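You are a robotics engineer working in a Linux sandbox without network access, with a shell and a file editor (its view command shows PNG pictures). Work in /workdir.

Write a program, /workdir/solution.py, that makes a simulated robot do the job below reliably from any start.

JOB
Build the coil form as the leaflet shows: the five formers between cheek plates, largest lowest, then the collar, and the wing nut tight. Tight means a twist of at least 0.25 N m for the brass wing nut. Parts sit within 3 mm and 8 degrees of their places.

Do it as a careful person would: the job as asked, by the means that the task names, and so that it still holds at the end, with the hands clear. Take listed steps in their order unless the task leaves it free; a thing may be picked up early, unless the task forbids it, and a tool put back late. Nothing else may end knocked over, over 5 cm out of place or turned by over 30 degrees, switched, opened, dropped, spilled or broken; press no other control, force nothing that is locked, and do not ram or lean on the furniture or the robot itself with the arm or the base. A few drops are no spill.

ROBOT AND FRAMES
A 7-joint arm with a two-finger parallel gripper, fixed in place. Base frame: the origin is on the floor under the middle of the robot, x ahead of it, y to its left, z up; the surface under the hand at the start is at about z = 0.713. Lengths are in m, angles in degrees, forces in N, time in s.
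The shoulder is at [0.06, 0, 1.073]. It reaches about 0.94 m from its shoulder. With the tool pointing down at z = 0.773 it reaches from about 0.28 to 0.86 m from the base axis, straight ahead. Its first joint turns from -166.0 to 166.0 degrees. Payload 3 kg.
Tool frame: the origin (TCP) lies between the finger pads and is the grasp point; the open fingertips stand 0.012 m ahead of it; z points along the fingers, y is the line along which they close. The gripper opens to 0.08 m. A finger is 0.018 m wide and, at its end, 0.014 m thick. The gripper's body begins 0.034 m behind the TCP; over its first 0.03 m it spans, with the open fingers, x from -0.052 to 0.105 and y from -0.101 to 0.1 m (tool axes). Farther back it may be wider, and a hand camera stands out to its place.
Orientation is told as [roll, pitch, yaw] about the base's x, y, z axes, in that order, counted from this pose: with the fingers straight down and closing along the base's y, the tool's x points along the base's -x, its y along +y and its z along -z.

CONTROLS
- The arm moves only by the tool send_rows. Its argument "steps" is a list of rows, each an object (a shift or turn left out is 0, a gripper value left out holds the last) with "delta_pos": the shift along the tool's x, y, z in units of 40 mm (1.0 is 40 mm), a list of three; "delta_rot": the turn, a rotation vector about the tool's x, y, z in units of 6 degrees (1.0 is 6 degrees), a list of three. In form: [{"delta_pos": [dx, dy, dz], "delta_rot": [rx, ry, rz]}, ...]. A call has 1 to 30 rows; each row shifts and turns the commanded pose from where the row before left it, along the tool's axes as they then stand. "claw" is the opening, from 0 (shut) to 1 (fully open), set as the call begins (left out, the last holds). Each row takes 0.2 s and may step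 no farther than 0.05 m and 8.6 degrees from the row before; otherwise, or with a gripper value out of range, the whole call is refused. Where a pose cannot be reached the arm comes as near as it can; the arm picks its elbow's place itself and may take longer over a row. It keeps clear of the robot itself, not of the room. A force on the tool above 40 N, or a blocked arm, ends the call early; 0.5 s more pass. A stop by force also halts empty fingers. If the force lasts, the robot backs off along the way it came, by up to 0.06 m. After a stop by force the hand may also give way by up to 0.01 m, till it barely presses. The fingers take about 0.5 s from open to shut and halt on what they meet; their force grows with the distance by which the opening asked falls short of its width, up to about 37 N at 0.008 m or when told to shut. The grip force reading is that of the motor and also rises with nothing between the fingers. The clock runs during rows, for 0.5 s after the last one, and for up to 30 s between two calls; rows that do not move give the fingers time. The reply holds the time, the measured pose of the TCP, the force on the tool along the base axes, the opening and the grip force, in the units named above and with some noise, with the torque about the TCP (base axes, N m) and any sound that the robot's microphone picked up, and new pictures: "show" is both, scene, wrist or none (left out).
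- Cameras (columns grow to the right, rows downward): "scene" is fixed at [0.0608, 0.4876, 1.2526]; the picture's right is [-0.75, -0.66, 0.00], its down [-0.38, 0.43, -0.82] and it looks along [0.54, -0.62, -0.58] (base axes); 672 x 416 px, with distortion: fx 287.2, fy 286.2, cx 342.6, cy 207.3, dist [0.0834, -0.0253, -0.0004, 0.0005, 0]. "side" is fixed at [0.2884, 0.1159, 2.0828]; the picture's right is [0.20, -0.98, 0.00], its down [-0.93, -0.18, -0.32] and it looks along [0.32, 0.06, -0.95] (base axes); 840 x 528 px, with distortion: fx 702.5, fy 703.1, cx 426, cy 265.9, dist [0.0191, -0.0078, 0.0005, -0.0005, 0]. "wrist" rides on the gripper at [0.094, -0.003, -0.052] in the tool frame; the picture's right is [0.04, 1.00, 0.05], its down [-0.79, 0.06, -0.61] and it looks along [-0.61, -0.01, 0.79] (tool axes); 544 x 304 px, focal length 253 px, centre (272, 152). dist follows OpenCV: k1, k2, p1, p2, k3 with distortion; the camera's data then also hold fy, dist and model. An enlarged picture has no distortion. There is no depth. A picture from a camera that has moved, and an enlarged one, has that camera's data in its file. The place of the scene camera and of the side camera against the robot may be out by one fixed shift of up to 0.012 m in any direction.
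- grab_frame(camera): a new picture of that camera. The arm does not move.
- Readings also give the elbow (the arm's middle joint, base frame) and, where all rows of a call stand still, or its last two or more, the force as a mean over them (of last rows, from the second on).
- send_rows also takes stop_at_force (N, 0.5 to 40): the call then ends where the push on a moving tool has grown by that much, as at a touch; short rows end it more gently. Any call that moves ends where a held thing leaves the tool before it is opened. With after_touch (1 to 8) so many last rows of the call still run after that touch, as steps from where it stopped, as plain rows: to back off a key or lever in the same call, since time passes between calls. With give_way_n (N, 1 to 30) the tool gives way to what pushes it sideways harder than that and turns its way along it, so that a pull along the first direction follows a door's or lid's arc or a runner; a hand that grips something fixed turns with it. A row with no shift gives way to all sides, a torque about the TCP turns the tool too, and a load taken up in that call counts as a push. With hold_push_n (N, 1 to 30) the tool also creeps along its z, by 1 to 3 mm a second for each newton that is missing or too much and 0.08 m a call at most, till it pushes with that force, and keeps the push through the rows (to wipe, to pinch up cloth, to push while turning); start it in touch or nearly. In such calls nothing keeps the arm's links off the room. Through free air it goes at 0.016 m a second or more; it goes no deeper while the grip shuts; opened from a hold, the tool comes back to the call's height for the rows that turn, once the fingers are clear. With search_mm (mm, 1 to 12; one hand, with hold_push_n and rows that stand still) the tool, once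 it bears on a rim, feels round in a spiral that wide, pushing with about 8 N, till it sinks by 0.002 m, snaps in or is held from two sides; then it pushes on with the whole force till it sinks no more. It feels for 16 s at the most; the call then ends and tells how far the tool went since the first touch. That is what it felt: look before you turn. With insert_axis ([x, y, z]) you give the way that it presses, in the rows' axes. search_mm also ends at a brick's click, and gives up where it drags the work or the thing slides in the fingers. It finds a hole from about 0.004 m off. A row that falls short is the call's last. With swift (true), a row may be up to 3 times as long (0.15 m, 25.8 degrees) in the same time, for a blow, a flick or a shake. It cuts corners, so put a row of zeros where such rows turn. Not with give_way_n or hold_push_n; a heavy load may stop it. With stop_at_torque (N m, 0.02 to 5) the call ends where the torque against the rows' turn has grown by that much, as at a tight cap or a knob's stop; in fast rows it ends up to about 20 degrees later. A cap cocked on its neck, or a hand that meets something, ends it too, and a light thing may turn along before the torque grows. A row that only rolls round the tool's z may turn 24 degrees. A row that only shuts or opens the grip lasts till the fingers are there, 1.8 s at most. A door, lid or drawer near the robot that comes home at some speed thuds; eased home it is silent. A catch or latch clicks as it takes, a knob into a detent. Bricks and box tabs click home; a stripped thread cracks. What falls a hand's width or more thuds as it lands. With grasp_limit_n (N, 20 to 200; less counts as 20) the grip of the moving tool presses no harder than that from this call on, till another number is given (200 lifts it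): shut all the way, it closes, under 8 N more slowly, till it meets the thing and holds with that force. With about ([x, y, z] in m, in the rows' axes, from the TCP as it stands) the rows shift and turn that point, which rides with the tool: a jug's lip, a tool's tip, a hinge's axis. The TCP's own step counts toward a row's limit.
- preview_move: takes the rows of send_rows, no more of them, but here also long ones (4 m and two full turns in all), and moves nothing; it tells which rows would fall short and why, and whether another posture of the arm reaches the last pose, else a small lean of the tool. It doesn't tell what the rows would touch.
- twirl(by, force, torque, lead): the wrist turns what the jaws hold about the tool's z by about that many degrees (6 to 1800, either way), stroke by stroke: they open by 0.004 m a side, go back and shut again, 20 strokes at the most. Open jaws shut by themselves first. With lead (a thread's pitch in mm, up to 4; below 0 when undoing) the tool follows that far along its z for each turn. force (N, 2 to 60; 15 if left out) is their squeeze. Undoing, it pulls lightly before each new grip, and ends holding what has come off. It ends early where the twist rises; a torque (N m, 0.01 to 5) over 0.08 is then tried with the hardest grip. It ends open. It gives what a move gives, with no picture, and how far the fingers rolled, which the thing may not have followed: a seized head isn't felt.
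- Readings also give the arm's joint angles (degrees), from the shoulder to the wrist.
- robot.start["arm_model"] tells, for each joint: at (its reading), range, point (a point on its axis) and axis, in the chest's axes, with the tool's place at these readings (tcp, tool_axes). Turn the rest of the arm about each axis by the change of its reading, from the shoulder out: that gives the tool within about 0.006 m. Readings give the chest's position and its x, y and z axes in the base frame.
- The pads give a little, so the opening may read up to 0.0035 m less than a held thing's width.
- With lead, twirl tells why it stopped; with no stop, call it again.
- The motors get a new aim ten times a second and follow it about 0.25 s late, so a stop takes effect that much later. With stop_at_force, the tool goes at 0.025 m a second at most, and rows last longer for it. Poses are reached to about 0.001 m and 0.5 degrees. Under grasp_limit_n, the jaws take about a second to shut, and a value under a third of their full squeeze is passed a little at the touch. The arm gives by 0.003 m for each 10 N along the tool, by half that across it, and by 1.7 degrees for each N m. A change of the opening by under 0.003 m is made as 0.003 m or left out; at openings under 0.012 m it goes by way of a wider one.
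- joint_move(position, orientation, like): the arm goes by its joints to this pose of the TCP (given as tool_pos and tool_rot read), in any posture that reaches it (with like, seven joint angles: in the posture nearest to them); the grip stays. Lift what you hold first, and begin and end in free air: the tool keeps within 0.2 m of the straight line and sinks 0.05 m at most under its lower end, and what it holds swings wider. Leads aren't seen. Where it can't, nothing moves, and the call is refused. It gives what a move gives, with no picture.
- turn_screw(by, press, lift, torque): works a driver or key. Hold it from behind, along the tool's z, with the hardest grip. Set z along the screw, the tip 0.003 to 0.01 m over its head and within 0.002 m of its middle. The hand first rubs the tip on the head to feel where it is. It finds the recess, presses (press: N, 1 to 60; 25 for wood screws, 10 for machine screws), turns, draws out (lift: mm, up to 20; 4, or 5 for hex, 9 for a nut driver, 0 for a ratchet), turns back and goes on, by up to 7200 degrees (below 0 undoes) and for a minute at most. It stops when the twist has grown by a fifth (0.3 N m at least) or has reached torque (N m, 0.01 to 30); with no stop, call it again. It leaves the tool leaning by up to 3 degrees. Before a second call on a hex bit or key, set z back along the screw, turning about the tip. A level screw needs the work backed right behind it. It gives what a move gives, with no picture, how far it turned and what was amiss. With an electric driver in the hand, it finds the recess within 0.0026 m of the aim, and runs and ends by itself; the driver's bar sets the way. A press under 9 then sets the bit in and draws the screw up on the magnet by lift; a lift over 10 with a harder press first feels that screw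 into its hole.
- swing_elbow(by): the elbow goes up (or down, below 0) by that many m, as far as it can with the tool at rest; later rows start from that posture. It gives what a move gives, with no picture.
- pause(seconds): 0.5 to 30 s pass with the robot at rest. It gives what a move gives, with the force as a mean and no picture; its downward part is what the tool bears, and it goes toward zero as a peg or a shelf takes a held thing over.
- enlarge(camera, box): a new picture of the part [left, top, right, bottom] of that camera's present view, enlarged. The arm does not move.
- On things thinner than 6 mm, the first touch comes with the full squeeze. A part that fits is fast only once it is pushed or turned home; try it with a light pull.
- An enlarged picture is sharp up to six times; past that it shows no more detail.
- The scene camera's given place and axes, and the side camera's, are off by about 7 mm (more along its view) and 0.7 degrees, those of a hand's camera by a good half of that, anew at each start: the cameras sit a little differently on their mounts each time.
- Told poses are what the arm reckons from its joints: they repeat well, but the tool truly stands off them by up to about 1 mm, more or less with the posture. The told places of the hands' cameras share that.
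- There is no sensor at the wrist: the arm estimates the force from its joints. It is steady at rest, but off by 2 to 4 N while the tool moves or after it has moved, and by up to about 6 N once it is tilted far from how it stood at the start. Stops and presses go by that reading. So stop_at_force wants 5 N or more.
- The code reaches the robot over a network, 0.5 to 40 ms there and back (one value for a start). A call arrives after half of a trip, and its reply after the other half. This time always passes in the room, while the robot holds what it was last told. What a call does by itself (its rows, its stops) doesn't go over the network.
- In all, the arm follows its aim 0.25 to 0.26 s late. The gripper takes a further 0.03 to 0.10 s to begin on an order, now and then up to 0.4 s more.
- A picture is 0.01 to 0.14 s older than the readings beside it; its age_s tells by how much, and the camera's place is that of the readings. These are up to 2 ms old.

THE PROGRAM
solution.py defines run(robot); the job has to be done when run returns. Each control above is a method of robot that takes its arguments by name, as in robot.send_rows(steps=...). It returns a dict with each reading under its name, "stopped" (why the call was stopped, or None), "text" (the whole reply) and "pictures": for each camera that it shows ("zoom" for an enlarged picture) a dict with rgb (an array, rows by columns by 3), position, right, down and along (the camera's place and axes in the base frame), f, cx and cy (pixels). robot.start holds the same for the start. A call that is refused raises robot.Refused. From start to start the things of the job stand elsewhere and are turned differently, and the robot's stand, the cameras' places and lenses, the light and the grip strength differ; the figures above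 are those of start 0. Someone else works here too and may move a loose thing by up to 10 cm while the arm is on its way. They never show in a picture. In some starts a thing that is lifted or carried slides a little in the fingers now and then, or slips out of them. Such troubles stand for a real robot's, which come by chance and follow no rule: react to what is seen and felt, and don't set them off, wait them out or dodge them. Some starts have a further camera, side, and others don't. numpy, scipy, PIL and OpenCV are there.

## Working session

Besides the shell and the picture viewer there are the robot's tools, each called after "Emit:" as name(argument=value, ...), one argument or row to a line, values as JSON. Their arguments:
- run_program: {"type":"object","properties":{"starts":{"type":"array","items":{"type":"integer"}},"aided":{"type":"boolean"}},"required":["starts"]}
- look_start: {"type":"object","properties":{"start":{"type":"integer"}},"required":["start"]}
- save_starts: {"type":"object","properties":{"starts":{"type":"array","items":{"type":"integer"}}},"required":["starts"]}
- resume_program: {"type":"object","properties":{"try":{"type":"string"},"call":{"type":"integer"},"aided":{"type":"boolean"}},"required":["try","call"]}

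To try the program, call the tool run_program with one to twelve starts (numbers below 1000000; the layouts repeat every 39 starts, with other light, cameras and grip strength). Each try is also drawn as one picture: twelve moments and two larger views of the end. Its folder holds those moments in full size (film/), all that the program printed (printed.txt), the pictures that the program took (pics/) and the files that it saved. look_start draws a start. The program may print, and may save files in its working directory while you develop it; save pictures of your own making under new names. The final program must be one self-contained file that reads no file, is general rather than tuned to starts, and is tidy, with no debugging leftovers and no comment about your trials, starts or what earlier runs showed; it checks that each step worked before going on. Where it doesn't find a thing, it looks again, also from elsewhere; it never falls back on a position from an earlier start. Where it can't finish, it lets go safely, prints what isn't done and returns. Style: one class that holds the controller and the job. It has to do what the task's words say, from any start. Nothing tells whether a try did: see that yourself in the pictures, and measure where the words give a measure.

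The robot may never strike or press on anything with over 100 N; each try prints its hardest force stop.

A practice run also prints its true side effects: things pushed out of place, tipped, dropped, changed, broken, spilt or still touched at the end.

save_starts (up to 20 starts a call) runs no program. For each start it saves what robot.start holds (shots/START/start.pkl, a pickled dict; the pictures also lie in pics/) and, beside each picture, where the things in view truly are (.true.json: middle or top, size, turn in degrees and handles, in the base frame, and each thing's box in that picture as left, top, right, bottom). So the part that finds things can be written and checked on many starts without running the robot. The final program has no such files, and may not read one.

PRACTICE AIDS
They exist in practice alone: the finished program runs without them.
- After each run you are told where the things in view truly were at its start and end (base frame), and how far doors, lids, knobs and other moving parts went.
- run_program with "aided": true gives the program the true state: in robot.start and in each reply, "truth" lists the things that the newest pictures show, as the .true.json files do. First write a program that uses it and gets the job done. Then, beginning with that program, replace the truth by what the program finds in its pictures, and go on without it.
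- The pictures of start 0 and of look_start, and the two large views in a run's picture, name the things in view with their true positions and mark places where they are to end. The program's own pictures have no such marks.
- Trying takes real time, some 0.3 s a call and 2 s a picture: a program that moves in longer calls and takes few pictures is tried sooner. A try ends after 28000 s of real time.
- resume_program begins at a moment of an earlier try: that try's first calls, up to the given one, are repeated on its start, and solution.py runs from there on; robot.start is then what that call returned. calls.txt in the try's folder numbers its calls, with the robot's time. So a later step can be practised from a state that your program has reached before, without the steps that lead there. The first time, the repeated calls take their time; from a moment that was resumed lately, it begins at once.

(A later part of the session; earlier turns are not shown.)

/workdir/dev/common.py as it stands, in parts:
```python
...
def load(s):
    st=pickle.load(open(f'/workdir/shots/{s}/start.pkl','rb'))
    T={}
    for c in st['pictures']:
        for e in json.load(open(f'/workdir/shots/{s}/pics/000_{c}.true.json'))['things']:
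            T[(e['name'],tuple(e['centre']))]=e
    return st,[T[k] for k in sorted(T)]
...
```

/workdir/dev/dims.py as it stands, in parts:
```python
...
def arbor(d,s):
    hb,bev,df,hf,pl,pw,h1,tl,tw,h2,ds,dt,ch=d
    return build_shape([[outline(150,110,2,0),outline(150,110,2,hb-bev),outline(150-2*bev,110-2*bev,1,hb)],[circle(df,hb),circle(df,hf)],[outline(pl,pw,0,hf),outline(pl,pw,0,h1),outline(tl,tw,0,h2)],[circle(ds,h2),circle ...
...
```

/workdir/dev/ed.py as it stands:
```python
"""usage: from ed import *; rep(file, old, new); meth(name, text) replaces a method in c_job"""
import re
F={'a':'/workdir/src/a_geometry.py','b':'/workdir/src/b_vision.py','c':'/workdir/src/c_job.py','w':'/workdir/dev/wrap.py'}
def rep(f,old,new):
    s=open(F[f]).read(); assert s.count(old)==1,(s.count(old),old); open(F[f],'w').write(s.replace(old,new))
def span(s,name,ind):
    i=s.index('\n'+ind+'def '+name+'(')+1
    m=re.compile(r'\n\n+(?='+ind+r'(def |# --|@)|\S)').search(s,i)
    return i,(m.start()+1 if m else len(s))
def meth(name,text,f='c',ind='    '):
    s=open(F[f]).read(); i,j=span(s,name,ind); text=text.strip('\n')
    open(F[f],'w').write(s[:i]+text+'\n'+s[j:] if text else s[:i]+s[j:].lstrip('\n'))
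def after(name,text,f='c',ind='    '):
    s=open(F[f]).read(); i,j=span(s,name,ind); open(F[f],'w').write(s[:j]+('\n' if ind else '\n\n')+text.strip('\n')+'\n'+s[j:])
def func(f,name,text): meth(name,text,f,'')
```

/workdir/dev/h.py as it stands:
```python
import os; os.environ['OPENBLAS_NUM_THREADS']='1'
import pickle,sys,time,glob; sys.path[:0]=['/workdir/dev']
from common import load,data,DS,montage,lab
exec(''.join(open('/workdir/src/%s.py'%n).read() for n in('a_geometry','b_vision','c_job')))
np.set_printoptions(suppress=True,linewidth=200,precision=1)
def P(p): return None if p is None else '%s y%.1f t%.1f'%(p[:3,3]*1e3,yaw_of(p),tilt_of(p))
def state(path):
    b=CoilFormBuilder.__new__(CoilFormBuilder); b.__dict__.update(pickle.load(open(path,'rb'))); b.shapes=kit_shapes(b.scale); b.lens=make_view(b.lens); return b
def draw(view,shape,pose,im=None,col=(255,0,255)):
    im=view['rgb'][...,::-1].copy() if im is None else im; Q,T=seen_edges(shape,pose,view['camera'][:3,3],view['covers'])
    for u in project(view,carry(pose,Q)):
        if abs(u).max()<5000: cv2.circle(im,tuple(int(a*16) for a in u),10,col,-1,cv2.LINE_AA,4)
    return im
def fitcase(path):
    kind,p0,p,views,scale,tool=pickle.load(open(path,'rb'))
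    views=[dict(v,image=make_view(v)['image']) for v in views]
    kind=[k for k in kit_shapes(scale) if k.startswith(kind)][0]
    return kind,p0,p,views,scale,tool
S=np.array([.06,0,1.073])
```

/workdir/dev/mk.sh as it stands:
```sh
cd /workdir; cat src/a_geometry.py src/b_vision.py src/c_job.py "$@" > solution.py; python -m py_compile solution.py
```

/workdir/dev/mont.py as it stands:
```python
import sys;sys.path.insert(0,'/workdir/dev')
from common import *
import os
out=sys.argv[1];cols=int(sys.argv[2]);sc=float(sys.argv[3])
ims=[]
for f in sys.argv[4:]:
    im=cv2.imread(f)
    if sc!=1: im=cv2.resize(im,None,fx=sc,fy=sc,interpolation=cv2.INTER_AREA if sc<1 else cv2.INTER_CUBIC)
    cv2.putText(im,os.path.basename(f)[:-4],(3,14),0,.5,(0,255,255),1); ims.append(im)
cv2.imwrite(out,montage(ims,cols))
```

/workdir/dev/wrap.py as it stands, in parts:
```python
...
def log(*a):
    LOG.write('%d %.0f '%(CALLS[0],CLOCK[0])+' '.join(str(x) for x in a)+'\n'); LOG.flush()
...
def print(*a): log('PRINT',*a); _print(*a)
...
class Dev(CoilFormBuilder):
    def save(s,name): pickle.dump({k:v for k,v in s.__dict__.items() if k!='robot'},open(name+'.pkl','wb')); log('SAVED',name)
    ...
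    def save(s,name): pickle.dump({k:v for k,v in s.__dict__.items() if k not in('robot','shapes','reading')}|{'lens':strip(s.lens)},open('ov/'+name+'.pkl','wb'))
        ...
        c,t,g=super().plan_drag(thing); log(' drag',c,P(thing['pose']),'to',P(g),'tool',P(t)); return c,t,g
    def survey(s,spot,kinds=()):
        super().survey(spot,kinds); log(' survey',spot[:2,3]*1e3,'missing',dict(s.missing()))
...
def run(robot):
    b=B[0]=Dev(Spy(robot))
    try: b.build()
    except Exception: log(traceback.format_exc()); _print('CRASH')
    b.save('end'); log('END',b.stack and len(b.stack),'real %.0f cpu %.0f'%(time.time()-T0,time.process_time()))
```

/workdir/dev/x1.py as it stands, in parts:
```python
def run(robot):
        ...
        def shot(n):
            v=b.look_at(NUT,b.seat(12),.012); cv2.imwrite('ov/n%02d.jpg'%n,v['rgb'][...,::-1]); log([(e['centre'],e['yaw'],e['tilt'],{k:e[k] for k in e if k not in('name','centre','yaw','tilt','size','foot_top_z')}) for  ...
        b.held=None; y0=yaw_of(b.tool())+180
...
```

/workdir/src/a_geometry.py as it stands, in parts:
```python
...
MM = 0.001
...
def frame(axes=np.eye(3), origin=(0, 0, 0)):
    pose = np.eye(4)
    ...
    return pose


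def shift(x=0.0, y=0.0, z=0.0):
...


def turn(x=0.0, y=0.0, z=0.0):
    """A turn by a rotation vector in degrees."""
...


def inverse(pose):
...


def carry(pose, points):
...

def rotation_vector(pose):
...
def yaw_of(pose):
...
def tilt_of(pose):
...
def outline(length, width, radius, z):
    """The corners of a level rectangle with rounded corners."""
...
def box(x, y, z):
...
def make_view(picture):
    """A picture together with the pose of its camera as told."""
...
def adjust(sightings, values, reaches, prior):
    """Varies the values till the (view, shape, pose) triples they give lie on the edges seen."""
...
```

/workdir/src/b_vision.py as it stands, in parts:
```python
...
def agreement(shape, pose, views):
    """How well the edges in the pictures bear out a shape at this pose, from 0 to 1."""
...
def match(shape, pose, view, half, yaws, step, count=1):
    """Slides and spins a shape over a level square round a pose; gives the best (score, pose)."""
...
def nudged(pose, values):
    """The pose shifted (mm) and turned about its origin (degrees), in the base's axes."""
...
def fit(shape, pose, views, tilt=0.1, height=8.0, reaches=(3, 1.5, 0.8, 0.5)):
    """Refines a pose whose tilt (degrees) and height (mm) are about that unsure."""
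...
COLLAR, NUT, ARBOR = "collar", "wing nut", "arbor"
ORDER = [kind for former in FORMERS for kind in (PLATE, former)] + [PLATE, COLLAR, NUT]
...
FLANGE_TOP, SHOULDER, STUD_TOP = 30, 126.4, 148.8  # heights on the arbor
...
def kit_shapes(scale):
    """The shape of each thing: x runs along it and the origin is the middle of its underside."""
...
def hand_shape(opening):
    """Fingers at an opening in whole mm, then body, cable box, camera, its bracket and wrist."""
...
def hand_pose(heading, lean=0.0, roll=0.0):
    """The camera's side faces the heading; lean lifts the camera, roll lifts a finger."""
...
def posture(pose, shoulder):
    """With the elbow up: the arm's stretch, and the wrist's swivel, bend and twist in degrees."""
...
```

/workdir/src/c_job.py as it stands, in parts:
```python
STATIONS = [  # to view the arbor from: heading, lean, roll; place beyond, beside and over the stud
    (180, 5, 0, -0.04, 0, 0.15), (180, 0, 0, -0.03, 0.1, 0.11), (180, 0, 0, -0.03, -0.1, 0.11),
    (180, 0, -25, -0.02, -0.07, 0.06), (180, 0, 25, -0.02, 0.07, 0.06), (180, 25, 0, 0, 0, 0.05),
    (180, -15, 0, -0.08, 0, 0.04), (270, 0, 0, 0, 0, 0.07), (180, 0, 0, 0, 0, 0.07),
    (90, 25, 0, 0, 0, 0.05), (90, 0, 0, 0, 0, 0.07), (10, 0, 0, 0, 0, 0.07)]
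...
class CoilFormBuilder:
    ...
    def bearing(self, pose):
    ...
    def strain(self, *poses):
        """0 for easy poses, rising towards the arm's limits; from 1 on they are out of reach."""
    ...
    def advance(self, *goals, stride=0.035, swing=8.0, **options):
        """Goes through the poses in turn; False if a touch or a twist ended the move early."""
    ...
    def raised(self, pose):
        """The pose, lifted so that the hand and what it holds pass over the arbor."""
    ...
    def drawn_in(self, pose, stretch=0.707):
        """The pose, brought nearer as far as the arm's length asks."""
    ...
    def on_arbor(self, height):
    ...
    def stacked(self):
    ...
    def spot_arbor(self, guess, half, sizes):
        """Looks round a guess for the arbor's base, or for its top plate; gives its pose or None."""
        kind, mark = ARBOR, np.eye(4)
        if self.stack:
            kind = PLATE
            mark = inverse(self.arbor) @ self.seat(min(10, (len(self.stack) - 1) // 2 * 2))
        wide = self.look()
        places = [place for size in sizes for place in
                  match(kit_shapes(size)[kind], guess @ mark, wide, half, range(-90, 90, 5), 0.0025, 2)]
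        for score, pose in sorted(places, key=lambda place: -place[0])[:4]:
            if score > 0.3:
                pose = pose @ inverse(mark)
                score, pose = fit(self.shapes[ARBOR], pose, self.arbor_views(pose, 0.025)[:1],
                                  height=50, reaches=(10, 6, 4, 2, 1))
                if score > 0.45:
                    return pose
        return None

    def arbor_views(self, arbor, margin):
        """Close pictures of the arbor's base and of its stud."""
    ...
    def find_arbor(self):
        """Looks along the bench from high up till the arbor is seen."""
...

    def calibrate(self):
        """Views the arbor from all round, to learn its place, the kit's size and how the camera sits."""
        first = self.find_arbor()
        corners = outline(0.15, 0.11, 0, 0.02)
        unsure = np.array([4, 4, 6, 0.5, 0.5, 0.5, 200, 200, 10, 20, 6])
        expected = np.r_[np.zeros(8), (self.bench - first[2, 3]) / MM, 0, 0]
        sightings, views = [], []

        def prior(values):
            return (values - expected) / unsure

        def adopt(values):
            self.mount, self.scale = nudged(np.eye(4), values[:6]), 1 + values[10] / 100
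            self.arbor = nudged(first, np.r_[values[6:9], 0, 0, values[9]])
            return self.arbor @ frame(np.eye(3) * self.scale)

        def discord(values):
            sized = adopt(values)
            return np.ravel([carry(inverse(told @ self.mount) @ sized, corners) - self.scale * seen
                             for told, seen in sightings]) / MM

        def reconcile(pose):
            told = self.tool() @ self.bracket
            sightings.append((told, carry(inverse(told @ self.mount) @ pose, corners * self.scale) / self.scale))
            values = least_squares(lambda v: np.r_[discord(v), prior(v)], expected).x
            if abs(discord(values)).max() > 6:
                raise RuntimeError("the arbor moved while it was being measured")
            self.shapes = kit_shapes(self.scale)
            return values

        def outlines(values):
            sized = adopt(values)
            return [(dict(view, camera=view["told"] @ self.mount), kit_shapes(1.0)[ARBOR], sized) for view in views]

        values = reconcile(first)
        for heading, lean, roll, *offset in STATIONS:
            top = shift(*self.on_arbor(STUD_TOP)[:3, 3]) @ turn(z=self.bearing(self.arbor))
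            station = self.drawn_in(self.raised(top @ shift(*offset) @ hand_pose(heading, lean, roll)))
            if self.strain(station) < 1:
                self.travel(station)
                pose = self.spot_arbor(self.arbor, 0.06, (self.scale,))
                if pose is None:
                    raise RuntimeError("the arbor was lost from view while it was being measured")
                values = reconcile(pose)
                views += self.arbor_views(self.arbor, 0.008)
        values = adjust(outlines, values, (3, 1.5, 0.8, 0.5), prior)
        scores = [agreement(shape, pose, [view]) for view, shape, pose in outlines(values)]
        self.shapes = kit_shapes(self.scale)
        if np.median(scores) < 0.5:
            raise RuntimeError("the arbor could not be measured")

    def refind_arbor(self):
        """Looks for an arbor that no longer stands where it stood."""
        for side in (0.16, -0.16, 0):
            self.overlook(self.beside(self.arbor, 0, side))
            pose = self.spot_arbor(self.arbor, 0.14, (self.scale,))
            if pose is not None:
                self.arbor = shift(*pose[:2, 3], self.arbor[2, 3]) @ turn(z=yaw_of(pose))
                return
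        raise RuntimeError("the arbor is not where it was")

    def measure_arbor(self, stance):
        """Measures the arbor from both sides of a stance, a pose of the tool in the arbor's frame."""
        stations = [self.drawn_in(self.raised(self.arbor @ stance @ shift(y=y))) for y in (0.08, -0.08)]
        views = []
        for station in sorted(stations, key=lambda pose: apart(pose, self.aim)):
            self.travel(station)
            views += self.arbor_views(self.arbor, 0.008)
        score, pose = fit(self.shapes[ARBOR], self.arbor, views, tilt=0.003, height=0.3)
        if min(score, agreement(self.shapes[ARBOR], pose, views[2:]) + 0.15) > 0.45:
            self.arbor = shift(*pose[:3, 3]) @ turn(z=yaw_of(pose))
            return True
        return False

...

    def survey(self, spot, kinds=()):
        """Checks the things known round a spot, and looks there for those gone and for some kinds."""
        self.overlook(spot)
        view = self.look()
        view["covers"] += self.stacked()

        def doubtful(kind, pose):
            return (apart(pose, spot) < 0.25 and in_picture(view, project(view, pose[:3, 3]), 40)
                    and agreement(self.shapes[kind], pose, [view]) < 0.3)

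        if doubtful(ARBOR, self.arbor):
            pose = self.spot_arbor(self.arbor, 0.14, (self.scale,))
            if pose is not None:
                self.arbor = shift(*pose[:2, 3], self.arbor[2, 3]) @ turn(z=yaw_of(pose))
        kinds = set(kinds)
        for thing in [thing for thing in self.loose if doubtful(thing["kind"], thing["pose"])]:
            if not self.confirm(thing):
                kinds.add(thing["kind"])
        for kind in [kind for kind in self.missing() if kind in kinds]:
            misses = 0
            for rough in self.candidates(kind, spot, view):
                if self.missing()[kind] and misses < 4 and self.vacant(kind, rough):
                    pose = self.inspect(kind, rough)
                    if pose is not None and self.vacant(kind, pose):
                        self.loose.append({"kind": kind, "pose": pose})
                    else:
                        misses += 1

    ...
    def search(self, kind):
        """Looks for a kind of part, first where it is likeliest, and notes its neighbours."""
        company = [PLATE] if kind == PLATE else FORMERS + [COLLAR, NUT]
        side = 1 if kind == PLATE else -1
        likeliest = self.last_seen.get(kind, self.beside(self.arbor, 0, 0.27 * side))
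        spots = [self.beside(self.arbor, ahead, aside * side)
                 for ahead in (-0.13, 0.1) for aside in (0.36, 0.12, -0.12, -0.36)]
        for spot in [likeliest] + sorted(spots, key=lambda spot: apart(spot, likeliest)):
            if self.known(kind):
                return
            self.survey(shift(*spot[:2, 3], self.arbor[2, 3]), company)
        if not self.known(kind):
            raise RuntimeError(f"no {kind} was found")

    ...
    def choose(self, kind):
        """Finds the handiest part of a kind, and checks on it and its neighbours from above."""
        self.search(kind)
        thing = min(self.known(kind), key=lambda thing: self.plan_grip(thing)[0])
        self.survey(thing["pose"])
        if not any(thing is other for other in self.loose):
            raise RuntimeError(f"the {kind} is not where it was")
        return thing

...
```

Emit:
run_program(
  starts=[9,14],
  aided=true,
)

```text
start 9: the program ran to its end; ended at 156 s after 285 calls; force stops 0; side effects: none; picture: runs/013_start9/film.png
truly, at the start (base frame, m): former arbor middle [0.35, 0.504, 0.791], turned -75.0 degrees; brown cheek plate middle [0.074, 0.747, 0.738], turned -67.0 degrees; red coil former middle [0.542, 0.326, 0.735], turned -22.0 degrees; brown cheek plate middle [0.124, 0.672, 0.738], turned 134.0 degrees; yellow coil former middle [0.656, 0.305, 0.735], turned -144.0 degrees; brown cheek plate middle [0.168, 0.598, 0.738], turned -30.0 degrees; green coil former middle [0.542, 0.419, 0.735], turned -75.0 degrees; brown cheek plate middle [0.2, 0.814, 0.738], turned -84.0 degrees; blue coil former middle [0.59, 0.251, 0.735], turned -148.0 degrees; brown cheek plate middle [0.245, 0.741, 0.738], turned -72.0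 degrees; white coil former middle [0.478, 0.349, 0.735], turned 35.0 degrees; brown cheek plate middle [0.29, 0.672, 0.738], turned 97.0 degrees; clamp collar middle [0.464, 0.258, 0.733], turned 137.0 degrees; brass wing nut middle [0.478, 0.223, 0.737], turned -8.0 degrees; former board middle [0.564, 0.325, 0.724], turned -40.0 degrees
truly, at the end (base frame, m): former arbor middle [0.35, 0.504, 0.791], turned -75.0 degrees; brown cheek plate middle [0.074, 0.747, 0.738], turned -67.0 degrees; red coil former middle [0.542, 0.326, 0.735], turned -22.0 degrees; brown cheek plate middle [0.124, 0.672, 0.738], turned 134.0 degrees; yellow coil former middle [0.656, 0.305, 0.735], turned -144.0 degrees; brown cheek plate middle [0.168, 0.598, 0.738], turned -30.0 degrees; green coil former middle [0.542, 0.419, 0.735], turned -75.0 degrees; brown cheek plate middle [0.2, 0.814, 0.738], turned -84.0 degrees; blue coil former middle [0.59, 0.251, 0.735], turned -148.0 degrees; brown cheek plate middle [0.245, 0.741, 0.738], turned -72.0 degrees; white coil former middle [0.478, 0.349, 0.735], turned 35.0 degrees; brown cheek plate middle [0.29, 0.672, 0.738], turned 97.0 degrees; clamp collar middle [0.464, 0.258, 0.733], turned 137.0 degrees; brass wing nut middle [0.478, 0.223, 0.737], turned -8.0 degrees; former board middle [0.564, 0.325, 0.724], turned -40.0 degrees; cheek board middle [0.18, 0.706, 0.728], turned -59.0 degrees
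Trying again: the arbor moved while it was being measured.
Trying again: the arbor was lost from view while it was being measured.
Trying again: the arbor was lost from view while it was being measured.
Trying again: the arbor was lost from view while it was being measured.
Trying again: the arbor was lost from view while it was being measured.
CRASH

start 14: the program ran to its end; ended at 103 s after 127 calls; force stops 0; side effects: none; picture: runs/013_start14/film.png
truly, at the start (base frame, m): former arbor middle [0.373, 0.527, 0.792], turned 112.0 degrees; brown cheek plate middle [0.018, 0.469, 0.737], turned 25.0 degrees; red coil former middle [0.646, 0.458, 0.732], turned -40.0 degrees; brown cheek plate middle [0.106, 0.469, 0.737], turned -160.0 degrees; yellow coil former middle [0.698, 0.573, 0.732], turned 30.0 degrees; brown cheek plate middle [0.195, 0.475, 0.737], turned -2.0 degrees; green coil former middle [0.554, 0.588, 0.732], turned -4.0 degrees; brown cheek plate middle [0.007, 0.598, 0.737], turned -176.0 degrees; blue coil former middle [0.714, 0.442, 0.732], turned 145.0 degrees; brown cheek plate middle [0.095, 0.605, 0.737], turned 16.0 degrees; white coil former middle [0.549, 0.488, 0.732], turned 177.0 degrees; brown cheek plate middle [0.184, 0.609, 0.737], turned 16.0 degrees; clamp collar middle [0.567, 0.381, 0.73], turned -84.0 degrees; brass wing nut middle [0.675, 0.364, 0.736], turned 72.0 degrees; cheek board middle [0.102, 0.538, 0.725], turned 2.0 degrees
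truly, at the end (base frame, m): former arbor middle [0.373, 0.527, 0.792], turned 112.0 degrees; brown cheek plate middle [0.018, 0.469, 0.737], turned 25.0 degrees; red coil former middle [0.646, 0.458, 0.732], turned -40.0 degrees; brown cheek plate middle [0.106, 0.469, 0.737], turned -160.0 degrees; yellow coil former middle [0.669, 0.546, 0.732], turned 10.0 degrees; brown cheek plate middle [0.195, 0.475, 0.737], turned -2.0 degrees; green coil former middle [0.554, 0.588, 0.732], turned -4.0 degrees; brown cheek plate middle [0.007, 0.598, 0.737], turned -176.0 degrees; blue coil former middle [0.714, 0.442, 0.732], turned 145.0 degrees; brown cheek plate middle [0.095, 0.605, 0.737], turned 16.0 degrees; white coil former middle [0.549, 0.488, 0.732], turned 177.0 degrees; brown cheek plate middle [0.184, 0.609, 0.737], turned 16.0 degrees; clamp collar middle [0.567, 0.381, 0.73], turned -84.0 degrees; brass wing nut middle [0.675, 0.364, 0.736], turned 72.0 degrees; former board middle [0.632, 0.501, 0.72], turned -2.0 degrees
```

```bash
cd /workdir && for d in runs/013*; do echo $d; cat $d/log.txt | grep -v "survey [a-z]* 0.[7-9]" | cut -c1-200; done
```

```text
runs/013_start14
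79 51 CAL [373.6 527.2 715.9] y22.3 t0.2 s 1.0205 [-0.5 -0.5  1.3] [0.09, 0.25, -0.06] real 55
85 58   fit 4 survey cheek 0.00 d [6.3 2.1 0. ] [  0.   0. -12.]
86 58   fit 5 survey cheek 0.00 d [7.7 2.8 0. ] [0. 0. 3.]
87 58   fit 6 survey cheek 0.18 d [-3.9 -2.8  0. ] [ 0.  -0.  -2.7]
88 58   fit 7 survey cheek 0.35 d [-0.6  2.6  0. ] [-0.  -0.  -2.9]
88 58  survey [141.5 665.2] missing {'cheek plate': 3, 'red former': 1, 'yellow former': 1, 'green former': 1, 'blue former': 1, 'white former': 1, 'collar': 1, 'wing nut': 1}
112 64   nutc 14 3.0s ['[675.5 363.9 725.1] y72.0 t0.0', '[564.3 350.5 734.3] y180.0 t90.0', '[529.5 522.2 734.3] y50.0 t90.0', '[716.1 518.5 734.3] y-170.0 t90.0']
113 64  survey [605.7 389.3] missing {'cheek plate': 3}
115 73  survey [698.5 572. ] missing {'cheek plate': 3}
115 73 [([0.632, 0.501, 0.72], -2.0, 0)]
115 73  drag 2.207461789935105 [698.5 572.  725.1] y119.6 t0.0 to [668.7 545.3 725.1] y99.6 t0.0 tool [ 0.4 -1.8 29.2] y102.3 t150.0
117 87   call send_rows {'stop_at_force': 12} [700.3 574.  761.9] F [-0.7, 0.2, 0.0] Tz -0.11 w 0.0199 q7 -166.7 
118 88   call send_rows {'stop_at_force': 12} [700.3 574.  762.1] F [-0.6, 0.1, 0.2] Tz -0.12 w 0.0199 q7 -166.6 
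119 89   call send_rows {'stop_at_force': 7.0} [700.6 573.6 754.3] F [-0.4, 2.0, 0.0] Tz -0.06 w 0.0199 q7 -166.9 stopped in row 4: the force on the tool changed by as much as was asked; the commanded
123 100  survey [668.7 545.3] missing {'cheek plate': 3}
123 100 [([0.632, 0.501, 0.72], -2.0, 0)]
124 100   fit 15 confirm yellow 0.90 d [0.1 0.4 0. ] [ 0.  -0.   0.1]
124 100 [668.8 545.7 725.1] y99.7 t0.0 0.601925172073081
127 103   fit 16 confirm wing 0.69 d [0.  0.2 0. ] [ 0.  0. -0.]
127 103  survey [675.4 364.3] missing {'cheek plate': 3}
127 103 [675.4 364.6 725.1] y71.6 t0.0
runs/013_start9
70 39 PRINT Trying again: the arbor moved while it was being measured.
113 63 PRINT Trying again: the arbor was lost from view while it was being measured.
156 86 PRINT Trying again: the arbor was lost from view while it was being measured.
199 110 PRINT Trying again: the arbor was lost from view while it was being measured.
242 133 PRINT Trying again: the arbor was lost from view while it was being measured.
285 156 Traceback (most recent call last):
  File "solution.py", line 1256, in run
    b.persist(b.calibrate)
    ~~~~~~~~~^^^^^^^^^^^^^
  File "solution.py", line 1162, in persist
    return step(*arguments)
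  File "solution.py", line 1229, in calibrate
    super().calibrate(); log('CAL',P(s.arbor),'s %.4f'%s.scale,s.mount[:3,3]*1e3,rotation_vector(s.mount).round(2).tolist(),'real %.0f'%(time.time()-T0))
    ~~~~~~~~~~~~~~~~~^^
  File "solution.py", line 722, in calibrate
    raise RuntimeError("the arbor was lost from view while it was being measured")
RuntimeError: the arbor was lost from view while it was being measured
```

```bash
cd /workdir && ls runs/013_start9/pics | head -5; ls runs/013_start9/pics | wc -l; ls runs/013_start9/ov; sed -n '60,72p;108,114p' runs/013_start9/calls.txt | tr '\n' ';'
```

```text
000_scene.json
000_scene.png
000_side.json
000_side.png
000_wrist.json
458
60 32.3 s enlarge;61 36.5 s send_rows;62 36.5 s grab_frame;63 36.6 s enlarge;64 36.6 s enlarge;65 36.8 s enlarge;66 36.9 s enlarge;67 38.8 s send_rows;68 38.8 s grab_frame;69 39.0 s enlarge;70 39.0 s enlarge;71 40.0 s send_rows;72 43.1 s send_rows;108 60.1 s enlarge;109 60.2 s enlarge;110 60.3 s enlarge;111 60.4 s enlarge;112 62.7 s send_rows;113 62.7 s grab_frame;114 63.8 s send_rows;
```

```bash
cd /workdir/runs/013_start9/pics && ls *wrist.png | head -24 | tr '\n' ' '; python ../../../dev/mont.py /tmp/m.png 4 0.5 $(ls *wrist.png | sed -n '2,14p') $(ls *.png | grep -A1 "$(ls *wrist.png | sed -n 13p)" | tail -1)
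```

```text
000_wrist.png 002_wrist.png 007_wrist.png 014_wrist.png 021_wrist.png 027_wrist.png 034_wrist.png 040_wrist.png 047_wrist.png 055_wrist.png 061_wrist.png 068_wrist.png 074_wrist.png 080_wrist.png 084_wrist.png 091_wrist.png 097_wrist.png 104_wrist.png 110_wrist.png 117_wrist.png 123_wrist.png 127_wrist.png 131_wrist.png 138_wrist.png 
```

View /tmp/m.png

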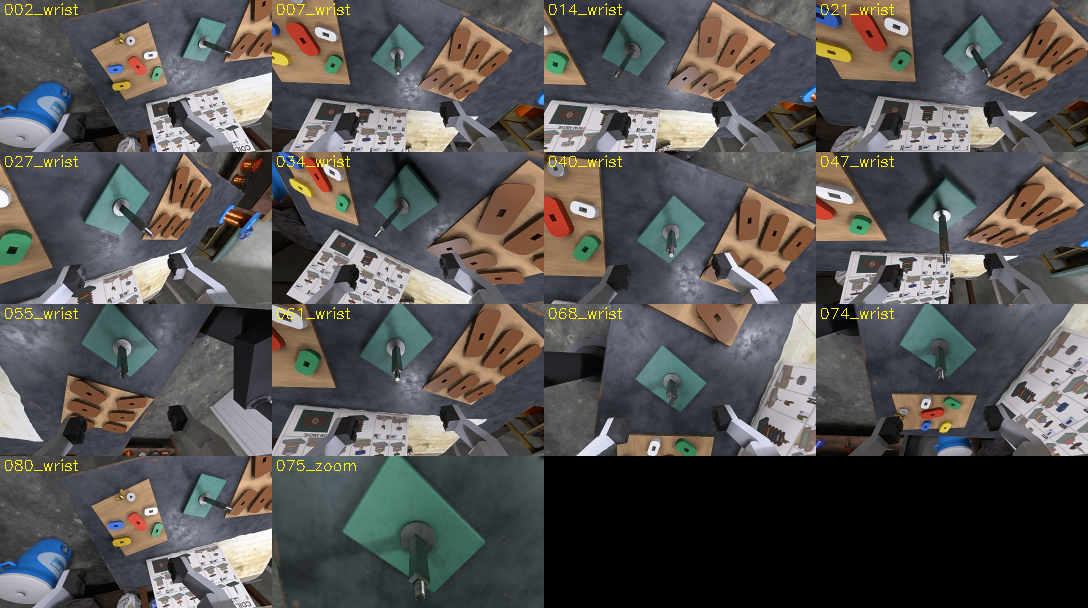

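```bash
cd /workdir && cat >> dev/h.py <<'E'
import json
def pic(path):
    j=json.load(open(path[:-4]+'.json')); j=j.get('camera',j) if isinstance(j.get('camera'),dict) else j
    return make_view(dict(j,rgb=cv2.imread(path)[...,::-1].copy()))
E
cat runs/013_start9/pics/075_zoom.json | tr -d ' \n'; echo; python - <<'E'
exec(open('/workdir/dev/h.py').read())
st,T=load(9); e=[e for e in T if 'arbor' in e['name']][0]; print(e)
sc=e['size'][1]/.15; A=shift(*e['centre'][:2],e['foot_top_z'][0])@turn(z=e['yaw']+90); sh=kit_shapes(sc)[ARBOR]
ims=[]
fs=sorted(glob.glob('runs/013_start9/pics/*.png'))
for f in sorted(glob.glob('runs/013_start9/pics/*wrist.png'))[1:22]:
    v=pic(f); m=match(sh,A,v,.06,range(-90,90,5),.0025,2); z=fs[fs.index(f)+1]
    print(f[-13:],[('%.2f'%s,((p[:2,3]-A[:2,3])*1e3),round(yaw_of(inverse(A)@p))) for s,p in m],end=' ')
    if 'zoom' in z:
      v=pic(z)
      for p0 in (m[0][1],A):
        s,p=fit(sh,p0,[v],height=50,reaches=(10,6,4,2,1)); print('%.2f'%s,(p[:3,3]-A[:3,3])*1e3,'%.1f'%tilt_of(p),end=' ')
    print()
E
```

```text
{"position":[0.2752,0.5533,0.9796],"right":[0.5373,0.8365,0.1078],"down":[0.6304,-0.4832,0.6075],"along":[0.5603,-0.2584,-0.7869],"f":388.5,"cx":336.7,"cy":284.6,"age_s":0.08}
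{'name': 'former arbor', 'centre': [0.35, 0.504, 0.791], 'size': [0.107, 0.146, 0.144], 'yaw': -75.0, 'tilt': 0, 'foot_top_z': [0.719, 0.863], 'box': [408, 214, 461, 283]}
002_wrist.png [('0.60', array([ 0. , -7.5]), 0), ('0.07', array([-35. ,  22.5]), -75)] 0.77 [ 0.3  0.7 -2.4] 0.2 0.76 [ 0.2  0.7 -2.4] 0.2 
007_wrist.png [('0.61', array([ 0., -5.]), 0), ('0.07', array([-45. , -17.5]), 0)] 0.83 [ 4.3  1.2 -7.4] 0.1 0.83 [ 4.3  1.1 -7.4] 0.1 
014_wrist.png [('0.61', array([-2.5, -2.5]), 0), ('0.04', array([-45. , -17.5]), 0)] 0.78 [ 2.1 -2.5  0.1] 0.1 0.78 [ 2.1 -2.5  0. ] 0.1 
021_wrist.png [('0.54', array([ 2.5, -5. ]), 0), ('0.08', array([-35.,  20.]), -80)] 0.81 [ 1.7 -1.3 -1. ] 0.1 0.81 [ 1.7 -1.3 -1. ] 0.1 
027_wrist.png [('0.56', array([ 2.5, -7.5]), 0), ('0.09', array([-35. ,  17.5]), -75)] 0.78 [ 1.7 -2.3 -0.9] 0.2 0.75 [ 0.8 -0.7 -3.2] 0.3 
034_wrist.png [('0.58', array([-2.5, -2.5]), 0), ('0.07', array([-45. , -17.5]), 0)] 0.80 [ 2.7 -1.5  0.4] 0.2 0.80 [ 2.7 -1.5  0.4] 0.2 
040_wrist.png [('0.62', array([ 0. , -2.5]), 0), ('0.05', array([47.5,  7.5]), 0)] 0.86 [ 2.6 -1.  -2.9] 0.1 0.86 [ 2.6 -1.  -2.8] 0.1 
047_wrist.png [('0.43', array([ 2.5, -5. ]), 0), ('0.07', array([-40.,  10.]), -85)] 0.75 [ 1.9 -1.7 -0.3] 0.2 0.74 [ 1.9 -1.7 -0.3] 0.2 
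055_wrist.png [('0.53', array([5., 0.]), 0), ('0.07', array([52.5, 12.5]), 0)] 0.81 [3.8 1.7 0.1] 0.3 0.81 [ 3.4  2.  -1.1] 0.3 
061_wrist.png [('0.51', array([ 0., -5.]), 0), ('0.09', array([-45. , -17.5]), 0)] 0.85 [ 1.7 -2.  -0.4] 0.1 0.85 [ 1.7 -1.4 -1. ] 0.1 
068_wrist.png [('0.67', array([-2.5,  0. ]), 0), ('0.07', array([42.5, 10. ]), -5)] 0.82 [-1.  -0.6 -1.3] 0.2 0.82 [-1.  -0.6 -1.3] 0.2 
074_wrist.png [('0.60', array([-5. ,  2.5]), 0), ('0.11', array([-47.5, -12.5]), 0)] 0.82 [-1.8 -0.   0. ] 0.3 0.82 [-1.  -0.5 -1.4] 0.3 
080_wrist.png [('0.60', array([ 0. , -7.5]), 0), ('0.07', array([-37.5,  17.5]), -75)] 0.76 [-0.1  0.6 -2.5] 0.2 0.76 [-0.1  0.6 -2.5] 0.2 
084_wrist.png [('0.62', array([ 0. , -2.5]), 0), ('0.08', array([45. ,  7.5]), 0)] 0.83 [ 4.2  1.5 -7.7] 0.1 0.83 [ 4.2  1.5 -7.9] 0.1 
091_wrist.png [('0.64', array([-2.5, -2.5]), 0), ('0.04', array([-45. , -17.5]), 0)] 0.78 [ 2.1 -2.5  0.1] 0.1 0.78 [ 2.1 -2.5  0.1] 0.1 
097_wrist.png [('0.54', array([ 2.5, -5. ]), 0), ('0.07', array([-42.5, -20. ]), 5)] 0.81 [ 1.7 -1.4 -1.2] 0.1 0.81 [ 1.8 -1.4 -1.2] 0.1 
104_wrist.png [('0.55', array([ 2.5, -7.5]), 0), ('0.09', array([-35. ,  17.5]), -75)] 0.78 [ 1.6 -2.2 -1. ] 0.2 0.77 [ 0.8 -1.1 -2.9] 0.2 
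110_wrist.png [('0.60', array([-2.5, -2.5]), 0), ('0.06', array([-45. , -17.5]), 0)] 0.81 [ 2.4 -1.4  0.3] 0.1 0.81 [ 2.4 -1.4  0.3] 0.1 
117_wrist.png [('0.62', array([ 0. , -2.5]), 0), ('0.05', array([47.5,  7.5]), 0)] 0.85 [ 2.8 -1.  -2.5] 0.1 0.86 [ 2.8 -1.  -2.5] 0.1 
123_wrist.png [('0.42', array([ 0., -5.]), 0), ('0.04', array([-42.5, -20. ]), 0)] 
127_wrist.png [('0.60', array([ 0. , -7.5]), 0), ('0.06', array([-42.5, -25. ]), 10)] 0.76 [ 0.3  0.8 -2.7] 0.2 0.76 [ 0.3  0.8 -2.7] 0.2 
```

```bash
cd /workdir && cat > dev/t3.py <<'E'
exec(open('/workdir/dev/h.py').read())
class Replay(CoilFormBuilder):
    def __init__(s,d,n):
        st,T=load(n); s.T=T
        class R: start=st
        super().__init__(R); s.fs=[f for f in sorted(glob.glob(d+'/pics/*.png')) if '/000_' not in f]
    def travel(s,g,**k): s.aim=g
    def tool(s): return s.v['told']@inverse(s.bracket) if hasattr(s,'v') else super().tool()
    def look(s,points=None,margin=0):
        if points is None:
            while 'wrist' not in s.fs[0]: s.fs.pop(0)
            print(s.fs[0][-13:],P(s.arbor),'s %.4f'%s.scale,s.mount[:3,3]*1e3,rotation_vector(s.mount).round(2).tolist())
        v=s.v=pic(s.fs.pop(0)); v['camera']=v['told']@s.mount; v['covers']=[({'solids':hand_shape(80)['solids'][:4]},s.tool())]; return v
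    def spot_arbor(s,*a):
        p=super().spot_arbor(*a); print('     spot',P(p)); return p
b=Replay(sys.argv[1],int(sys.argv[2])); b.calibrate(); s=b; print(P(s.arbor),'s %.4f'%s.scale,s.mount[:3,3]*1e3,rotation_vector(s.mount).round(2).tolist(),time.process_time())
E
python dev/t3.py runs/013_start9 9 2>&1 | tail -32
```

```text
002_wrist.png None s 1.0000 [0. 0. 0.] [0.0, 0.0, 0.0]
     spot [349.1 513.2 705.8] y14.8 t0.2
007_wrist.png [349.7 508.6 712. ] y14.8 t0.2 s 0.9856 [ 0.   0.1 -0.3] [-0.0, 0.01, 0.0]
     spot [355.1 506.4 707.3] y14.8 t0.2
014_wrist.png [358.6 509.9 708.2] y14.2 t0.2 s 0.9813 [4.4 3.4 4. ] [-0.13, -0.96, 0.14]
     spot [355.4 505.3 718.1] y14.1 t0.5
021_wrist.png [336.5 501.3 718.1] y15.5 t0.2 s 0.9473 [ 10.4 -11.7   1.9] [-0.03, 0.21, -0.66]
     spot [337.6 497.6 717.5] y15.3 t0.2
027_wrist.png [345.6 501.6 709.1] y14.8 t0.2 s 0.9564 [  3.8 -10.6   9. ] [-0.05, -0.03, -0.12]
     spot [341.3 503.2 710.8] y14.8 t0.2
034_wrist.png [345.6 499.6 719. ] y14.8 t0.2 s 0.9547 [ 3.7 -5.5  0.8] [0.05, -0.05, -0.11]
     spot [346.4 499.1 719. ] y15.2 t0.2
040_wrist.png [345.9 499.6 720. ] y14.9 t0.2 s 0.9545 [ 3.8 -4.5  0.2] [0.11, -0.08, -0.09]
     spot [346.  499.8 720.5] y14.6 t0.2
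047_wrist.png [346.3 500.3 719.8] y14.8 t0.2 s 0.9552 [ 3.7 -3.9  0.7] [0.11, -0.05, -0.09]
     spot [345.6 499.4 719.2] y14.9 t0.3
055_wrist.png [346.5 500.6 719.1] y14.9 t0.2 s 0.9560 [ 3.6 -3.6  1.3] [0.15, -0.04, -0.09]
     spot [354.9 500.6 719.3] y15.3 t0.3
061_wrist.png [350.2 504.1 718.6] y15.0 t0.2 s 0.9611 [ 2.  -0.2  2.8] [-0.0, 0.09, -0.07]
     spot [349.8 503.8 719.1] y14.7 t0.3
068_wrist.png [350.2 504.1 718.6] y15.0 t0.2 s 0.9609 [ 1.9 -0.3  2.9] [-0.02, 0.11, -0.08]
     spot [350.3 505.7 718.5] y14.8 t0.3
074_wrist.png [350.5 504.5 718.7] y14.9 t0.2 s 0.9619 [1.7 0.2 2.7] [-0.02, 0.11, -0.06]
     spot [350.3 505.5 720.3] y14.8 t0.3
Traceback (most recent call last):
  File "/workdir/dev/t3.py", line 16, in <module>
    b=Replay(sys.argv[1],int(sys.argv[2])); b.calibrate(); s=b; print(P(s.arbor),'s %.4f'%s.scale,s.mount[:3,3]*1e3,rotation_vector(s.mount).round(2).tolist(),time.process_time())
                                            ~~~~~~~~~~~^^
  File "<string>", line 723, in calibrate
  File "<string>", line 706, in reconcile
RuntimeError: the arbor moved while it was being measured
```

```bash
cd /workdir/dev && python - <<'E'
from ed import *
meth('calibrate','''
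    def calibrate(self):
        """Views the arbor from all round, to learn its place, the kit's size and how the camera sits."""
        self.mount, self.scale, self.shapes = np.eye(4), 1.0, kit_shapes(1.0)
        first = self.find_arbor()
        corners = outline(0.15, 0.11, 0, 0.02)
        unsure = np.array([4, 4, 6, 0.5, 0.5, 0.5, 200, 200, 10, 20, 6])
        expected = np.r_[np.zeros(8), (self.bench - first[2, 3]) / MM, 0, 0]
        sightings, views = [], []

        def prior(values):
            return (values - expected) / unsure

        def adopt(values):
            self.mount, self.scale = nudged(np.eye(4), values[:6]), 1 + values[10] / 100
            self.arbor = nudged(first, np.r_[values[6:9], 0, 0, values[9]])
            return self.arbor @ frame(np.eye(3) * self.scale)

        def discord(values):
            sized = adopt(values)
            return np.ravel([carry(inverse(told @ self.mount) @ sized, corners) - self.scale * seen
                             for told, seen in sightings])

        def reconcile(pose):
            told = self.tool() @ self.bracket
            sightings.append((told, carry(inverse(told @ self.mount) @ pose, corners * self.scale) / self.scale))
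            values = least_squares(lambda v: np.r_[discord(v) / 0.005, prior(v)], expected).x
            if abs(discord(values)).max() > 0.014:
                raise RuntimeError("the arbor moved while it was being measured")
            self.shapes = kit_shapes(self.scale)
            return values

        def outlines(values):
            sized = adopt(values)
            return [(dict(view, camera=view["told"] @ self.mount), kit_shapes(1.0)[ARBOR], sized) for view in views]

        values, misses = reconcile(first), 0
        for heading, lean, roll, *offset in STATIONS:
            top = shift(*self.on_arbor(STUD_TOP)[:3, 3]) @ turn(z=self.bearing(self.arbor))
            station = self.drawn_in(self.raised(top @ shift(*offset) @ hand_pose(heading, lean, roll)))
            if self.strain(station) < 1:
                self.travel(station)
                pose = self.spot_arbor(self.arbor, 0.045, (self.scale,))
                misses = misses + 1 if pose is None else 0
                if misses > 1:
                    raise RuntimeError("the arbor was lost from view while it was being measured")
                if pose is not None:
                    values = reconcile(pose)
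                    views += [self.view_base(self.arbor, 0.01), self.view_stud(0.012)]
        values = adjust(outlines, values, (5, 3, 1.5, 0.8, 0.5), prior)
        scores = [agreement(shape, pose, [view]) for view, shape, pose in outlines(values)]
        self.shapes = kit_shapes(self.scale)
        if np.percentile(scores[::2], 25) < 0.5:
            raise RuntimeError("the arbor could not be measured")
''')
meth('arbor_views','''
    def view_base(self, arbor, margin):
        return self.view_arbor(arbor, outline(150, 110, 0, 20), margin)

    def view_stud(self, margin):
        return self.view_arbor(self.arbor, box((-8, 8), (-8, 8), (110, STUD_TOP)), margin)

    def view_arbor(self, arbor, corners, margin):
        """A close picture of a part of the arbor, knowing what hides it."""
        view = self.look(carry(arbor, corners * MM * self.scale), margin)
        view["covers"] += [(shape, arbor @ inverse(self.arbor) @ seat) for shape, seat in self.stacked()]
        if self.held:
            view["covers"].append((self.shapes[self.held["kind"]], self.tool() @ self.held["grip"]))
        return view
''')
rep('c','self.arbor_views(pose, 0.025)[:1]','[self.view_base(pose, 0.025)]')
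rep('c','''            views += self.arbor_views(self.arbor, 0.008)
        score''','''            views += [self.view_base(self.arbor, 0.008), self.view_stud(0.008)]
        score''')
rep('c','''                if score > 0.45:
                    return pose
''','''                if score > 0.45:
                    return upright(pose)
''')
rep('c','if score > 0.3:\n                pose = pose @ inverse(mark)','if score > 0.22:\n                pose = pose @ inverse(mark)')
rep('c','self.arbor = shift(*pose[:3, 3]) @ turn(z=yaw_of(pose))','self.arbor = upright(pose)')
s=open(F['c']).read().replace('shift(*pose[:2, 3], self.arbor[2, 3]) @ turn(z=yaw_of(pose))','upright(pose, self.arbor[2, 3])'); open(F['c'],'w').write(s)
after('spun','''
def upright(pose, z=None):
    """The pose without its tilt, and at another height if one is given."""
    return shift(*pose[:2, 3], pose[2, 3] if z is None else z) @ turn(z=yaw_of(pose))
''','a','')
E
cd ..; python dev/t3.py runs/013_start9 9 2>&1 | grep -v spot | tail -14;  cd runs/013_start14/; python ../../dev/mont.py /tmp/m.png 3 0.7 $(ls pics/*wrist.png | sed -n 15p) $(ls ov/00[3-7]*.jpg)
```

```text
002_wrist.png None s 1.0000 [0. 0. 0.] [0.0, 0.0, 0.0]
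007_wrist.png [349.6 508.7 712. ] y14.8 t0.0 s 0.9857 [ 0.   0.1 -0.3] [-0.0, 0.01, 0.01]
014_wrist.png [354.5 506.8 712.4] y14.7 t0.0 s 0.9757 [1.5 0.8 1.3] [-0.15, -0.29, 0.04]
021_wrist.png [352.5 503.6 716.4] y14.8 t0.0 s 0.9649 [ 1.2 -0.5  1.8] [-0.05, -0.14, 0.04]
027_wrist.png [352.2 502.3 717.4] y14.7 t0.0 s 0.9627 [ 1.  -0.9  1.6] [-0.01, -0.18, 0.05]
034_wrist.png [351.5 501.5 718.6] y14.7 t0.0 s 0.9614 [ 1.  -0.7  0.8] [0.03, -0.17, 0.03]
040_wrist.png [349.8 501.8 719.2] y14.8 t0.0 s 0.9593 [ 2.2 -1.3  1.2] [0.07, -0.09, 0.0]
047_wrist.png [349.7 501.7 719.1] y14.7 t0.0 s 0.9593 [ 2.2 -1.5  1.1] [0.07, -0.1, 0.01]
055_wrist.png [349.3 501.2 718.9] y14.7 t0.0 s 0.9586 [ 2.1 -1.9  1.3] [0.11, -0.1, 0.01]
061_wrist.png [350.8 503.8 718.4] y14.8 t0.0 s 0.9614 [ 2.1 -0.2  2.6] [0.01, -0.03, -0.01]
068_wrist.png [350.7 503.8 718.5] y14.8 t0.0 s 0.9609 [ 2.1 -0.3  2.8] [-0.0, -0.01, -0.01]
074_wrist.png [350.9 504.3 718.6] y14.8 t0.0 s 0.9619 [2.1 0.2 2.6] [-0.02, 0.01, -0.02]
084_wrist.png [351.1 504.2 718.6] y14.8 t0.0 s 0.9623 [1.9 0.3 2.4] [-0.02, -0.01, -0.02]
[350.7 504.7 719.7] y14.9 t0.0 s 0.9703 [1.5 1.7 1.7] [0.08, 0.19, -0.03] 6.978031912
```

View /tmp/m.png

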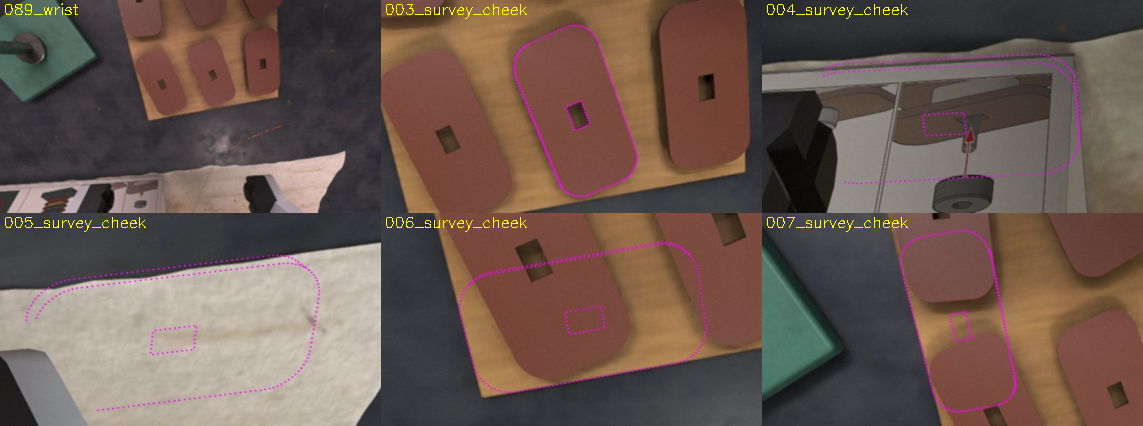

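```bash
cd /workdir/dev && python - <<'E'
from ed import *
rep('c','''        self.survey(thing["pose"])
''','''        self.survey(thing["pose"], kind)
''')
rep('c','''    def survey(self, spot, kinds=()):
        """Checks the things known round a spot, and looks there for those gone and for some kinds."""''','''    def survey(self, spot, wanted):
        """Checks the things known round a spot, and looks there for a kind of part and its company."""''')
rep('c','''        kinds = set(kinds)
''','''        kinds = {PLATE} if wanted == PLATE else set(ORDER) - {PLATE}
''')
rep('c','''        company = [PLATE] if kind == PLATE else FORMERS + [COLLAR, NUT]
''','')
rep('c','self.arbor[2, 3]), company)','self.arbor[2, 3]), kind)')
rep('w','''    b.save('end'); log(''','''    b.robot.grab_frame(camera='scene'); b.save('end'); log(''')
rep('w','''    def survey(s,''','''    def advance(s,*g,**k):
        ok=super().advance(*g,**k); q=s.reading['joint angles']; p=posture(s.tool(),s.shoulder)
        if abs(q[4])>100 or abs(q[6]-p[3])>45: log('  WOUND',q,np.array(p))
        if sys._getframe(2).f_code.co_name=='tighten' and sys._getframe(1).f_code.co_name=='move': log('  twist',s.reading['ft_torque'][2])
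        return ok
    def recover(s):
        s.robot.grab_frame(camera='scene'); log('  TRUTH',[(e['name'].split()[0],*[round(x*1e3) for x in e['centre']],e['yaw'],e['tilt']) for e in s.robot.truth if 'leaflet' not in e['name']]); super().recover()
    def survey(s,''')
E
cd ..; sh dev/mk.sh dev/wrap.py; cat > dev/sum.sh <<'E'
# short summary of the logs of a run
for d in /workdir/runs/$1*; do echo "== $(basename $d)"; grep -h "CAL\|PRINT\|END\|WOUND\|drag\|Error" $d/log.txt | cut -c1-${2:-150}; grep -h " twist " $d/log.txt | awk '{printf "%s ",$4}'; echo; done
E
```

```text
(no output)
```

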